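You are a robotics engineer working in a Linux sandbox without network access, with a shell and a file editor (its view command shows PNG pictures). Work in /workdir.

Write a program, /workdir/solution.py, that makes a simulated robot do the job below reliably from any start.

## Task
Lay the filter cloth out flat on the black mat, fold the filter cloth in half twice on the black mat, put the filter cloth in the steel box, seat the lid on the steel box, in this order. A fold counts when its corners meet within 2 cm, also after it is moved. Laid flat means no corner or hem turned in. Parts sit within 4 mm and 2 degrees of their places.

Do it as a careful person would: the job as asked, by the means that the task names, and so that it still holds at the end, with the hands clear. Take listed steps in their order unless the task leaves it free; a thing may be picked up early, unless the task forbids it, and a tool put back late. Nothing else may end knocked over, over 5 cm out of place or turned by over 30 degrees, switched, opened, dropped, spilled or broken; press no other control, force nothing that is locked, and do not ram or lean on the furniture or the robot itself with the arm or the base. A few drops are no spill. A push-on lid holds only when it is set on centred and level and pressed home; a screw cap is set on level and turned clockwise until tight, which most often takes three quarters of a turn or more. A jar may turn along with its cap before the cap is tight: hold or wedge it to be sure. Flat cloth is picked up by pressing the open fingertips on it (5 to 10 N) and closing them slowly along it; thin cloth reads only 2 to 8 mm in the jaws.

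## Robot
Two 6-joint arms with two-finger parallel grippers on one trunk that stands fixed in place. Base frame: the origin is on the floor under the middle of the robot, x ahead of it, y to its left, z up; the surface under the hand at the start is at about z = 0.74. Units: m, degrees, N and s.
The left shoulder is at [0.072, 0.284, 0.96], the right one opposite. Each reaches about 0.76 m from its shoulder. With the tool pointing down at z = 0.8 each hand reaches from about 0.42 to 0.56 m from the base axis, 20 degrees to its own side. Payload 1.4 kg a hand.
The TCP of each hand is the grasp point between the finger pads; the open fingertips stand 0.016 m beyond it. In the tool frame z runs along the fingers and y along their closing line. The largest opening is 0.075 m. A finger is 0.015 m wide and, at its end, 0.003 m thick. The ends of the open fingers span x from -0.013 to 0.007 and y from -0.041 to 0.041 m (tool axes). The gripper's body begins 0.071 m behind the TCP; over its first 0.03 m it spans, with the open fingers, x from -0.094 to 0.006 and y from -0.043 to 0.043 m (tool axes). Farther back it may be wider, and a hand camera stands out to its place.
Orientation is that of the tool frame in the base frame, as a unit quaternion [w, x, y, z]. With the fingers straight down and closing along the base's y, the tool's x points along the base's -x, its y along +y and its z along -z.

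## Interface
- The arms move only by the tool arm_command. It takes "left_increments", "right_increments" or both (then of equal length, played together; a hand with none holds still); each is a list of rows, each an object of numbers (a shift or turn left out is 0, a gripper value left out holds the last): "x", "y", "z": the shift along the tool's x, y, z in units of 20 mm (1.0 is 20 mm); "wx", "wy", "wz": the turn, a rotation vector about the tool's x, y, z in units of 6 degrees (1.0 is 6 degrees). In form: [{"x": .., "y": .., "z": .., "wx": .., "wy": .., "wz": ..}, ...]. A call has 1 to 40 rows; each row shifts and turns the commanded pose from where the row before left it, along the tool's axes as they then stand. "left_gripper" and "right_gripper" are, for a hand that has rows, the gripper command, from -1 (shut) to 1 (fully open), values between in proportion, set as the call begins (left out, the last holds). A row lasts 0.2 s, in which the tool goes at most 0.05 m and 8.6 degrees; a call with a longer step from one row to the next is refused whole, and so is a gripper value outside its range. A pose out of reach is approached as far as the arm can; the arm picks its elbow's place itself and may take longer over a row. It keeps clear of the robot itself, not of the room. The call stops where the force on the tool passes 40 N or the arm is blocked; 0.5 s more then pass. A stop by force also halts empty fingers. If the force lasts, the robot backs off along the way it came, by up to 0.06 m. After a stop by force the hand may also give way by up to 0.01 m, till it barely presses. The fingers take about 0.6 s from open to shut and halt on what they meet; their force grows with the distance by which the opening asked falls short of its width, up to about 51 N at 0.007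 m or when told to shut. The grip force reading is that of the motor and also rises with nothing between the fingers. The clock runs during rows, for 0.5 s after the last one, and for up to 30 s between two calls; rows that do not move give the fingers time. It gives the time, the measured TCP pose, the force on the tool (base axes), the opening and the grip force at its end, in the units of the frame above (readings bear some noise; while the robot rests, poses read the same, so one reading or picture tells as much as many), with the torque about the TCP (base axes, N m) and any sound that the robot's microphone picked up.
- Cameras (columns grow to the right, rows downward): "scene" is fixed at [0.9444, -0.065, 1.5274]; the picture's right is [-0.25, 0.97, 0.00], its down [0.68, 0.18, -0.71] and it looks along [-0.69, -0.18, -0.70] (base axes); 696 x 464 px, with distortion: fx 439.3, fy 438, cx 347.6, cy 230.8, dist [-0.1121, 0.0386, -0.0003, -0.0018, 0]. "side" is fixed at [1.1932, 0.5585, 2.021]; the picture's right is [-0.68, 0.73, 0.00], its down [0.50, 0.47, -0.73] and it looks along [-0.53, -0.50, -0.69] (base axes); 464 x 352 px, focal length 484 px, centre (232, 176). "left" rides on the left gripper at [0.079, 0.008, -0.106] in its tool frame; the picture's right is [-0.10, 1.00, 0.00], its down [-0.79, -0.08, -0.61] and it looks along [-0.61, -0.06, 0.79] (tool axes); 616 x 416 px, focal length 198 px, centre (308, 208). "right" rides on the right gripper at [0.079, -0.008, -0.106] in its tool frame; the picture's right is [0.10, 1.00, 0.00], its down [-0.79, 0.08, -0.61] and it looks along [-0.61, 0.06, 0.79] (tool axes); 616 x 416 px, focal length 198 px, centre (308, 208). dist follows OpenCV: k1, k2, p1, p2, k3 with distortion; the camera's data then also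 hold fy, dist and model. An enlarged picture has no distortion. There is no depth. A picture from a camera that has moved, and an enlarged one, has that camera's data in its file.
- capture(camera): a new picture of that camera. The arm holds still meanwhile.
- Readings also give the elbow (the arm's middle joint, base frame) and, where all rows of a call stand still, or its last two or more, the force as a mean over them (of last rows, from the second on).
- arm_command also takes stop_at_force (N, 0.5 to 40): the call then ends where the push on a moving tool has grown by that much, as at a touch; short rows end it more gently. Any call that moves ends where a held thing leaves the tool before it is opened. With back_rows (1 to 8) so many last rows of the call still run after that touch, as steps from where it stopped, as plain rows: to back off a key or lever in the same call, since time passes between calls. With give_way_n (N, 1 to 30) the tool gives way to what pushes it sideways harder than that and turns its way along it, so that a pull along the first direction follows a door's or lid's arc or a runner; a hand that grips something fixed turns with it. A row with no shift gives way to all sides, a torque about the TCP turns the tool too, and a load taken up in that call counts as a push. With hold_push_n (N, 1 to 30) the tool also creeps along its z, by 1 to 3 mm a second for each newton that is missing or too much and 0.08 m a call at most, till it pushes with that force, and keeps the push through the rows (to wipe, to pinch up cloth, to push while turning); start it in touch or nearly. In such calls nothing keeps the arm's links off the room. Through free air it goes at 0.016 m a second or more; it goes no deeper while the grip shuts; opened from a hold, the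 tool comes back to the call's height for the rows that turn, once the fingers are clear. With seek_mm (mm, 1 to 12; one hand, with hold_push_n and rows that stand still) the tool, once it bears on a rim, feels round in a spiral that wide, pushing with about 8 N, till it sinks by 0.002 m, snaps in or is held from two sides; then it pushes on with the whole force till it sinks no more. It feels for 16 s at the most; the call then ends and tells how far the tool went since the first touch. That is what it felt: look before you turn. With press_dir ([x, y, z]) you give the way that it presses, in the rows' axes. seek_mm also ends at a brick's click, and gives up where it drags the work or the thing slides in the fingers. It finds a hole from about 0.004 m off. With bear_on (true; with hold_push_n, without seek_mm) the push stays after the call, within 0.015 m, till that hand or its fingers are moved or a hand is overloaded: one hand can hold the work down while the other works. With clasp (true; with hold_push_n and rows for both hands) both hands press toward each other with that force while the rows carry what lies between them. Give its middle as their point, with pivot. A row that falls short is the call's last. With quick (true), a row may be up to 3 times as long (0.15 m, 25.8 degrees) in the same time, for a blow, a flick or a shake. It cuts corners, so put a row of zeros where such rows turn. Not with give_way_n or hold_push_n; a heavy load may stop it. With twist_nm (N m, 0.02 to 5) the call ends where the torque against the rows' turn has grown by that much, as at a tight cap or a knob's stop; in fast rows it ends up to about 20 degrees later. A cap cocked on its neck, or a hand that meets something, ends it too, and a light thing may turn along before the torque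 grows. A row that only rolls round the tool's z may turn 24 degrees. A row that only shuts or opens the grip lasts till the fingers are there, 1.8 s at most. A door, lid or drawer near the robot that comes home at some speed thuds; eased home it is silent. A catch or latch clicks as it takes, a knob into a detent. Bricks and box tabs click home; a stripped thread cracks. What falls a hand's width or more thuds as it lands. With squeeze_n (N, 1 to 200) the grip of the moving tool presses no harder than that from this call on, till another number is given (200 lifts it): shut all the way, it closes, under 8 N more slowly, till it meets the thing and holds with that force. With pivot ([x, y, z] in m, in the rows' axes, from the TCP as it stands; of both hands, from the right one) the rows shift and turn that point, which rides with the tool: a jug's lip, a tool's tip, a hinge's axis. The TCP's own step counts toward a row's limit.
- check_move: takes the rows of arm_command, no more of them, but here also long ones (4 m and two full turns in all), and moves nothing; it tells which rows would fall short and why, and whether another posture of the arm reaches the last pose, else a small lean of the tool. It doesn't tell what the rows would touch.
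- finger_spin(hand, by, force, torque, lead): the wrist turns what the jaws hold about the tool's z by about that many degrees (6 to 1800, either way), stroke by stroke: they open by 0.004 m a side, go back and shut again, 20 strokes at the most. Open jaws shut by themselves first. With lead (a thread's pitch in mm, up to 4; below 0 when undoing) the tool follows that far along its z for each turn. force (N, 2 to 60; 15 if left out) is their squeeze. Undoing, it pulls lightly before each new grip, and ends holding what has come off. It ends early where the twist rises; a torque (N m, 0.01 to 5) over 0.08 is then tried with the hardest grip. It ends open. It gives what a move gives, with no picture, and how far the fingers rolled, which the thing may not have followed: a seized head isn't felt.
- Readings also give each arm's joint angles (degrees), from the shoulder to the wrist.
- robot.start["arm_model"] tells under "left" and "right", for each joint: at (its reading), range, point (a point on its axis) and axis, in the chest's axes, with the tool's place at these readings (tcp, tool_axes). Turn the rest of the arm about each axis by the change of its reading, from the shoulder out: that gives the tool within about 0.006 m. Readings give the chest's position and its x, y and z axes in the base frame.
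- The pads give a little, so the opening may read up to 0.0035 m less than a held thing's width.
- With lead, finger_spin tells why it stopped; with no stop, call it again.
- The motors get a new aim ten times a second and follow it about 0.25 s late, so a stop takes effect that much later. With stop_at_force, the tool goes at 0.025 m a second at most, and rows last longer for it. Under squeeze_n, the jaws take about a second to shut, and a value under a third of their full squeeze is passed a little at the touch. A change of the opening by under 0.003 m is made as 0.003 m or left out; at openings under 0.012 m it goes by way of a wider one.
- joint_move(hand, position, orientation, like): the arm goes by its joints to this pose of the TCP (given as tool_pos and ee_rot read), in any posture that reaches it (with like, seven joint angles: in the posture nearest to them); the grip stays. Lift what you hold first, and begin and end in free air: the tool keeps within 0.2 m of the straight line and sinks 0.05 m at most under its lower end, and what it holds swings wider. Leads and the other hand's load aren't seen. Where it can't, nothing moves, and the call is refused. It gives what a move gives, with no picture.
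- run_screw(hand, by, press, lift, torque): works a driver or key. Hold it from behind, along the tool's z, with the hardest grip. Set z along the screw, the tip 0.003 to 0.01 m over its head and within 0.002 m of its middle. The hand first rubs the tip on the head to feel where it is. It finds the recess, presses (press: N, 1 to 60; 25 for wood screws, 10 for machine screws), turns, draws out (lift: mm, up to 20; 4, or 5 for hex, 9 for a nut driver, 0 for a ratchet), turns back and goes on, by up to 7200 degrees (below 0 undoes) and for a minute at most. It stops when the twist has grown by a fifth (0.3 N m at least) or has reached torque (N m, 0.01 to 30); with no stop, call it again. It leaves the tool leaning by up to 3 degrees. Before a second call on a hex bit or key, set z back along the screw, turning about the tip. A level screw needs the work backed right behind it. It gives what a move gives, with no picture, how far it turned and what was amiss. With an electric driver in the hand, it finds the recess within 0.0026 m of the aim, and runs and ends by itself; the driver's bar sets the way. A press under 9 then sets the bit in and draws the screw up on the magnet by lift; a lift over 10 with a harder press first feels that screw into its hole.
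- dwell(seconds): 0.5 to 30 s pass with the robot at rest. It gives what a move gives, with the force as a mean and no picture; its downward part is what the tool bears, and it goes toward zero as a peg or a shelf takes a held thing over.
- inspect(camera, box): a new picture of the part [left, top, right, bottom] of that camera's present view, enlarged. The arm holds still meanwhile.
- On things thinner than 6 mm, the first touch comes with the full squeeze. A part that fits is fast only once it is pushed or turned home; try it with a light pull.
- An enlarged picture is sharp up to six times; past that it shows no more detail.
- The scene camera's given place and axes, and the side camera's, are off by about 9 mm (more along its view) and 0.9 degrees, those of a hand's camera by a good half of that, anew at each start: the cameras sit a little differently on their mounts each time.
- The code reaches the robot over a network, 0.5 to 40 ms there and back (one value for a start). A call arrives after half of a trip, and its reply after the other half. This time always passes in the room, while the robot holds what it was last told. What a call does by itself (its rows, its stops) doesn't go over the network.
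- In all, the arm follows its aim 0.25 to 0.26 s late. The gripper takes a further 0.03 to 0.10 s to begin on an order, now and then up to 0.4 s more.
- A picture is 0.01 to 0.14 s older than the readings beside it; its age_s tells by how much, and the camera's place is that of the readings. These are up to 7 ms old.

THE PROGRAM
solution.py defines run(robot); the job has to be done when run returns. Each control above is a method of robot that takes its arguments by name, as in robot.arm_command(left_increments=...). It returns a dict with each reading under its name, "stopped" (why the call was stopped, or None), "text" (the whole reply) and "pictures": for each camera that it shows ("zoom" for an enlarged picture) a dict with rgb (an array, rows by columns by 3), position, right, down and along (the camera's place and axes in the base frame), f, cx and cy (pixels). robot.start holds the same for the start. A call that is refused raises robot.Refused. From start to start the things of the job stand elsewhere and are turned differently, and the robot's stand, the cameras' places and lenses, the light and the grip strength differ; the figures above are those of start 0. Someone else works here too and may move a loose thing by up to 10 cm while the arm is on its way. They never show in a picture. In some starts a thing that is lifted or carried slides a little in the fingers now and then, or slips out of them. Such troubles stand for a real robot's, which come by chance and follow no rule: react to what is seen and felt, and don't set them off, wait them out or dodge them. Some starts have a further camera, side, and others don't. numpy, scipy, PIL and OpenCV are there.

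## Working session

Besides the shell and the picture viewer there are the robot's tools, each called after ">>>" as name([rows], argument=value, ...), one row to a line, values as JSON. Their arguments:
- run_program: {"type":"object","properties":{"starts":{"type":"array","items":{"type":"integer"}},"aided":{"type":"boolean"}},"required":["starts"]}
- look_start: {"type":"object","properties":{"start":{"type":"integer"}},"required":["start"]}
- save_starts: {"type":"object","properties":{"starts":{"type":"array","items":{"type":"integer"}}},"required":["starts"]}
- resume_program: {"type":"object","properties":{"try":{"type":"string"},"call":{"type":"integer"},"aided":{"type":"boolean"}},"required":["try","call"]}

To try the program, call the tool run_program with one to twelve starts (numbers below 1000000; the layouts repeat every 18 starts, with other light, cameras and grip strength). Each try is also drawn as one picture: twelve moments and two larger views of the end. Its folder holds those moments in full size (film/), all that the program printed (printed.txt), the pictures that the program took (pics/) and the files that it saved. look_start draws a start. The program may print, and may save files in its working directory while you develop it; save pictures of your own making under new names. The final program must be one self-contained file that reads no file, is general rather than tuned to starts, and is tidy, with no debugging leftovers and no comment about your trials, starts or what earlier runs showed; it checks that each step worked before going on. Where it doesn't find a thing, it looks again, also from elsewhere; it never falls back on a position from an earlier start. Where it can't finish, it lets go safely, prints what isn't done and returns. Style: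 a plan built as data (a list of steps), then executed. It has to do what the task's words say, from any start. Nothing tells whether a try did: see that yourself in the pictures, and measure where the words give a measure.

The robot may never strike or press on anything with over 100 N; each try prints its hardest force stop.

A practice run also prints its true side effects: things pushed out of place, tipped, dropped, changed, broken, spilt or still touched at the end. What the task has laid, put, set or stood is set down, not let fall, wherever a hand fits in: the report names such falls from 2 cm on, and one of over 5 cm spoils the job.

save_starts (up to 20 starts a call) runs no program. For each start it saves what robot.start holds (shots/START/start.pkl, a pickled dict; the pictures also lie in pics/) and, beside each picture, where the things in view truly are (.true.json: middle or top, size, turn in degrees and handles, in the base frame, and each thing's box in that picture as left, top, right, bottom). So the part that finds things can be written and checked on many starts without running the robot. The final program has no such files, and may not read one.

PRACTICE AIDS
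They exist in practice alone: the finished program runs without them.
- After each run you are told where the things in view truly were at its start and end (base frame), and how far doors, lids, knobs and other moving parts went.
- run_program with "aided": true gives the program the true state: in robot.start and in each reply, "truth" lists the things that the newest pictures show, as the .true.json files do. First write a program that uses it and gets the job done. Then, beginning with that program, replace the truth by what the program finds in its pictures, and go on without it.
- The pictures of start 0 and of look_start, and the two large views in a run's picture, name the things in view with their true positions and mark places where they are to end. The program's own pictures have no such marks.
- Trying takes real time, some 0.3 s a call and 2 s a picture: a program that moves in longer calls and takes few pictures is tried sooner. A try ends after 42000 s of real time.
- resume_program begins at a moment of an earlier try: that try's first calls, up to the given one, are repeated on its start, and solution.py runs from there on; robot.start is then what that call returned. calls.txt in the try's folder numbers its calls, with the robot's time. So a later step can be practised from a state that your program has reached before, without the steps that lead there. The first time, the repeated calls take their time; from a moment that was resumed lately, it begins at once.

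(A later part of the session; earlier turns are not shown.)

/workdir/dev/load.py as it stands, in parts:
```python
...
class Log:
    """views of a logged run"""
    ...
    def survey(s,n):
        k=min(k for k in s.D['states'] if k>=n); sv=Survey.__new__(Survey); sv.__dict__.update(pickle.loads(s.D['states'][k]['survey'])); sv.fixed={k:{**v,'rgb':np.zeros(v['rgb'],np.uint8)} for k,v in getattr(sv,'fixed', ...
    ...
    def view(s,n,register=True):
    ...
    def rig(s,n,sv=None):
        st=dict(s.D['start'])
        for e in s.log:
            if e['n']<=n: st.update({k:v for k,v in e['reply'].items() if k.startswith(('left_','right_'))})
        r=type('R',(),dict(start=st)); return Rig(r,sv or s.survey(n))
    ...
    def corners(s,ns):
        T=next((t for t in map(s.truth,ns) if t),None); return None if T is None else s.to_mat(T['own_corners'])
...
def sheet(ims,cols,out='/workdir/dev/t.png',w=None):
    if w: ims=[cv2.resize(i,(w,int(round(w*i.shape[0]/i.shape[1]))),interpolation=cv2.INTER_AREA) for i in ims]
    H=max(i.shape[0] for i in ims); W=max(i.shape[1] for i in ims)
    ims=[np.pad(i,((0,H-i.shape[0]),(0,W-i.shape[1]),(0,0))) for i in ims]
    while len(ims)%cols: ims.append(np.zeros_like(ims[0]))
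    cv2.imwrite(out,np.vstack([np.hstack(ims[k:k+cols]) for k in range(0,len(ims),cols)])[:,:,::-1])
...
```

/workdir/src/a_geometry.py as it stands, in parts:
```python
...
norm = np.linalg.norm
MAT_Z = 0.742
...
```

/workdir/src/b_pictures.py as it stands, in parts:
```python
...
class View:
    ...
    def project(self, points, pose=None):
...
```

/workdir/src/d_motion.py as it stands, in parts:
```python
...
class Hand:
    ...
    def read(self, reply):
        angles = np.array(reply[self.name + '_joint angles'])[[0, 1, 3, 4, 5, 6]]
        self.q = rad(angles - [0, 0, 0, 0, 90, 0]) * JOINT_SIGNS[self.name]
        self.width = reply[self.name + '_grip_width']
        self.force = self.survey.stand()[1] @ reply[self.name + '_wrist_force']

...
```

View /workdir/dev/t.png

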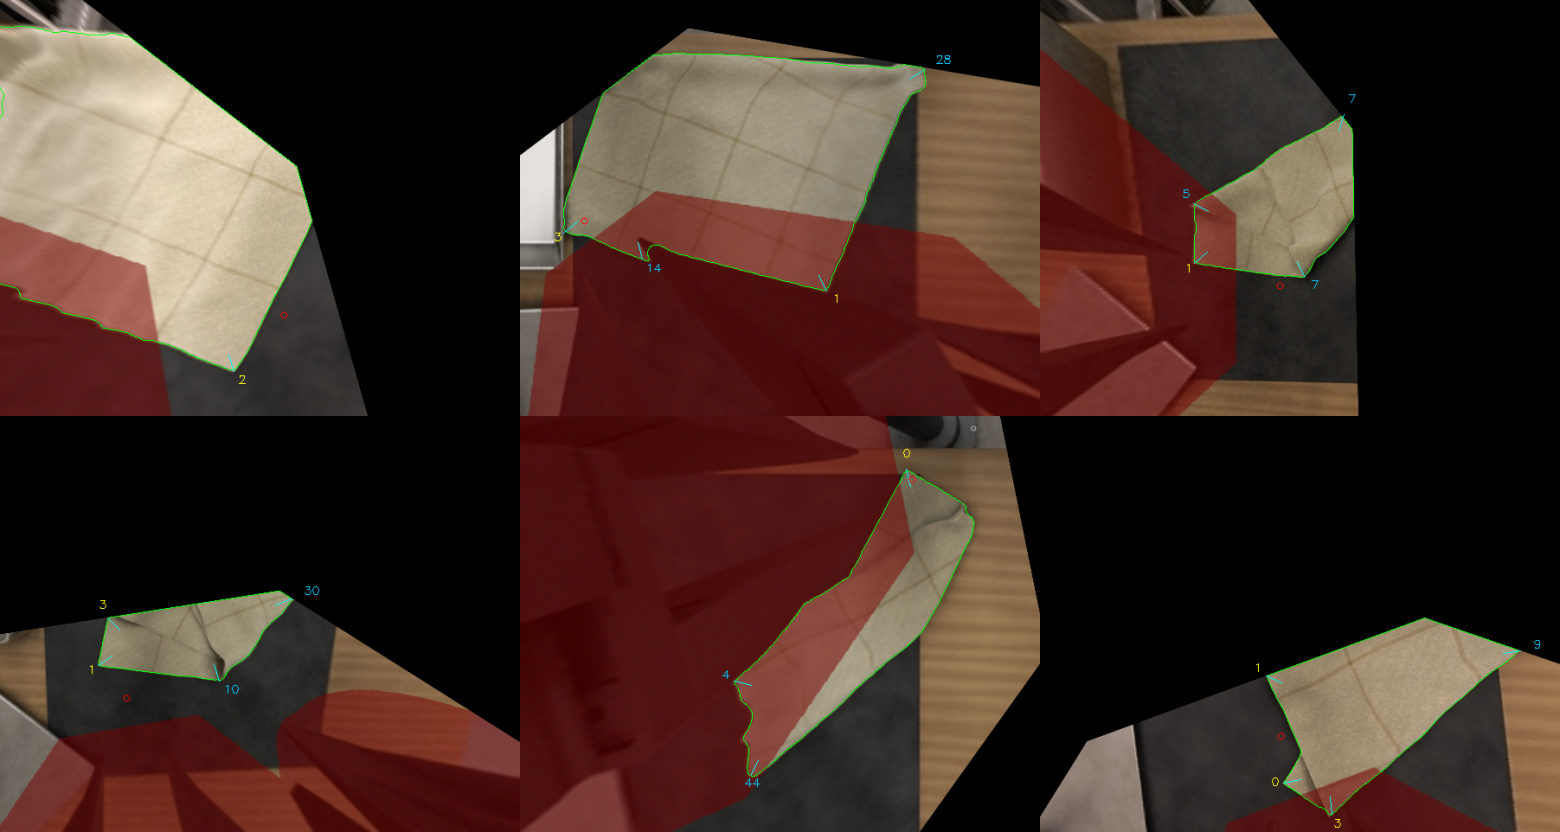

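```bash
cd /workdir; python3 - <<'E'
exec(open('/workdir/dev/load.py').read())
ims=[]
for run,n in (('008_start4',65),('008_start8',39),('008_start8',40)):
    G=Log(run); v=G.view(n,False); im=np.ascontiguousarray(v.rgb)
    t=np.linspace(-1,1,30)
    P=np.vstack([np.c_[t*.215,0*t+s*.2] for s in(1,-1)]+[np.c_[0*t+s*.215,t*.2] for s in(1,-1)])
    for p in v.project(np.c_[P,np.full(len(P),MAT_Z)]): 
        if abs(p).max()<2e3: cv2.circle(im,tuple(int(k) for k in p),1,(0,255,0),-1)
    for p in v.project(G.corners([n,n+1,n-2,n-4])): cv2.circle(im,tuple(int(k) for k in np.clip(p,-2e3,2e3)),4,(255,0,0),1)
    ims.append(im)
    e=G.by[n-1 if G.by[n-1]['name']=='arm_command' else n-2]; print([l for l in e['reply']['text'].split('\n') if 'joint' in l or 'pos' in l]); print(len(e['args']['left_increments']))
sheet(ims,3,w=500)
E
```

```text
['left_tool_pos: [0.6082, 0.0012, 0.8598]', 'left_joint angles: [24.3, 69.8, 0.0, 28.7, 47.2, 65.1, -35.9]', 'right_tool_pos: [0.502, -0.2578, 0.8478]', 'right_joint angles: [6.8, 54.2, 0.0, 55.4, 70.6, 87.6, -23.5]', "left joints allow a turn about the tool's z of: [80.0, 0.0]", "right joints allow a turn about the tool's z of: [140.0, -90.0]", 'chest position: [0.0001, -0.0001, 0.96]']
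13
['left_tool_pos: [0.5302, 0.0578, 0.8401]', 'left_joint angles: [24.6, 70.6, 0.0, 25.0, 76.2, 69.7, -54.6]', 'right_tool_pos: [0.5245, -0.0881, 0.842]', 'right_joint angles: [24.4, 69.4, 0.0, 26.8, 75.5, 93.9, 16.9]', "left joints allow a turn about the tool's z of: [60.0, 0.0]", "right joints allow a turn about the tool's z of: [100.0, -140.0]", 'chest position: [0.0003, 0.0001, 0.96]']
15
['left_tool_pos: [0.5302, 0.0578, 0.8401]', 'left_joint angles: [24.6, 70.6, 0.0, 25.0, 76.2, 69.7, -54.6]', 'right_tool_pos: [0.5245, -0.0881, 0.842]', 'right_joint angles: [24.4, 69.4, 0.0, 26.8, 75.5, 93.9, 16.9]', "left joints allow a turn about the tool's z of: [60.0, 0.0]", "right joints allow a turn about the tool's z of: [100.0, -140.0]", 'chest position: [0.0003, 0.0001, 0.96]']
15
```

View /workdir/dev/t.png

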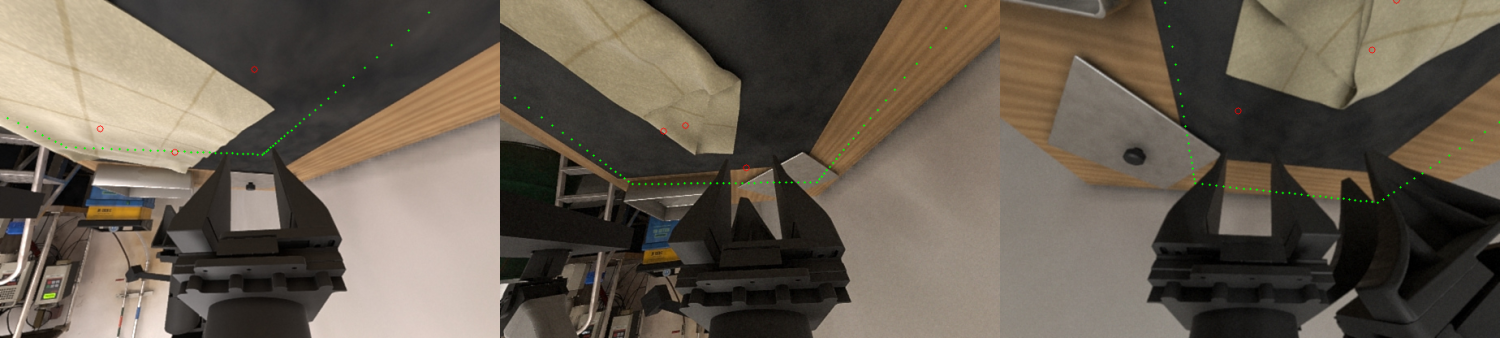

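```bash
cd /workdir; python3 - <<'E'
exec(open('/workdir/dev/load.py').read())
for run,n in (('008_start4',65),('008_start8',39),('008_start8',40)):
    G=Log(run); cam=G.by[n]['args']['camera']
    print(run,n,np.abs(G.survey(n).x-G.survey(n-3).x).max(), np.degrees(G.survey(n).x[G.survey(n).part[cam]][:6]).round(1))
    e=G.by[n-1 if G.by[n-1]['name']=='arm_command' else n-2]
    print([round(row_l,2) for row_l in [max(norm([r['x'],r['y'],r['z']])*.4,norm([r['wx'],r['wy'],r['wz']])*.7) for r in e['args'][cam+'_increments']]], e['reply']['time_s'], [x['reply']['time_s'] for x in G.log if x['n']<e['n'] and 'time_s' in x['reply']][-1])
    print(np.degrees(e['aims'][cam=='right']).round(1), np.degrees(G.rig(n).hands[cam=='right'].q).round(1), np.degrees(G.view(n,False).q).round(1))
    p=G.by[n]['reply']['pictures'][cam]; print({k:v for k,v in p.items() if k!='rgb'})
E
```

```text
008_start4 65 0.0 [ 0.5  1.  -0.2  3.4  0.  -0.5]
[np.float64(0.58), np.float64(0.58), np.float64(0.5), np.float64(0.5), np.float64(0.91), np.float64(0.92), np.float64(0.92), np.float64(0.92), np.float64(0.91), np.float64(0.86), np.float64(0.86), np.float64(0.9), np.float64(0.0)] 80.7 76.8
[-23.9  71.9  26.9  49.5 -26.  -36.8] [-24.3  69.8  28.7  47.2 -24.9 -35.9] [-24.2  69.   30.3  46.4 -25.  -35.9]
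{'position': array([0.563, 0.124, 0.887]), 'right': array([0.941, 0.32 , 0.113]), 'down': array([-0.043, -0.219,  0.975]), 'along': array([ 0.337, -0.922, -0.192]), 'f': 197.7, 'cx': 308.0, 'cy': 208.0, 'age_s': 0.029}
008_start8 39 0.0 [-0.3  0.3 -1.4 -1.5  2.2 -1.8]
[np.float64(0.6), np.float64(0.6), np.float64(0.52), np.float64(0.53), np.float64(0.49), np.float64(0.5), np.float64(0.49), np.float64(0.5), np.float64(0.49), np.float64(0.5), np.float64(0.91), np.float64(0.93), np.float64(0.55), np.float64(0.46), np.float64(0.0)] 46.2 41.8
[-24.1  69.6  27.1  75.3 -21.7 -55.5] [-24.6  70.6  25.   76.2 -20.3 -54.6] [-24.6  70.6  25.1  76.2 -20.4 -54.5]
{'position': array([0.527, 0.172, 0.908]), 'right': array([ 0.997,  0.055, -0.049]), 'down': array([ 0.07 , -0.506,  0.86 ]), 'along': array([ 0.023, -0.861, -0.509]), 'f': 197.7, 'cx': 308.0, 'cy': 208.0, 'age_s': 0.048}
008_start8 40 0.0 [ 0.1  0.1 -1.  -1.6 -0.4 -3.2]
[np.float64(0.55), np.float64(0.55), np.float64(0.5), np.float64(0.51), np.float64(0.48), np.float64(0.5), np.float64(0.47), np.float64(0.49), np.float64(0.43), np.float64(0.45), np.float64(0.89), np.float64(0.95), np.float64(0.53), np.float64(0.44), np.float64(0.0)] 46.2 41.8
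[ 23.9  69.   28.1  75.6  -4.7 -17.7] [ 24.4  69.4  26.8  75.5  -3.9 -16.9] [ 24.4  70.9  24.8  77.2  -3.9 -17. ]
{'position': array([ 0.429, -0.107,  0.931]), 'right': array([-0.217,  0.975, -0.041]), 'down': array([0.678, 0.181, 0.712]), 'along': array([ 0.702,  0.127, -0.701]), 'f': 197.7, 'cx': 308.0, 'cy': 208.0, 'age_s': 0.038}
```

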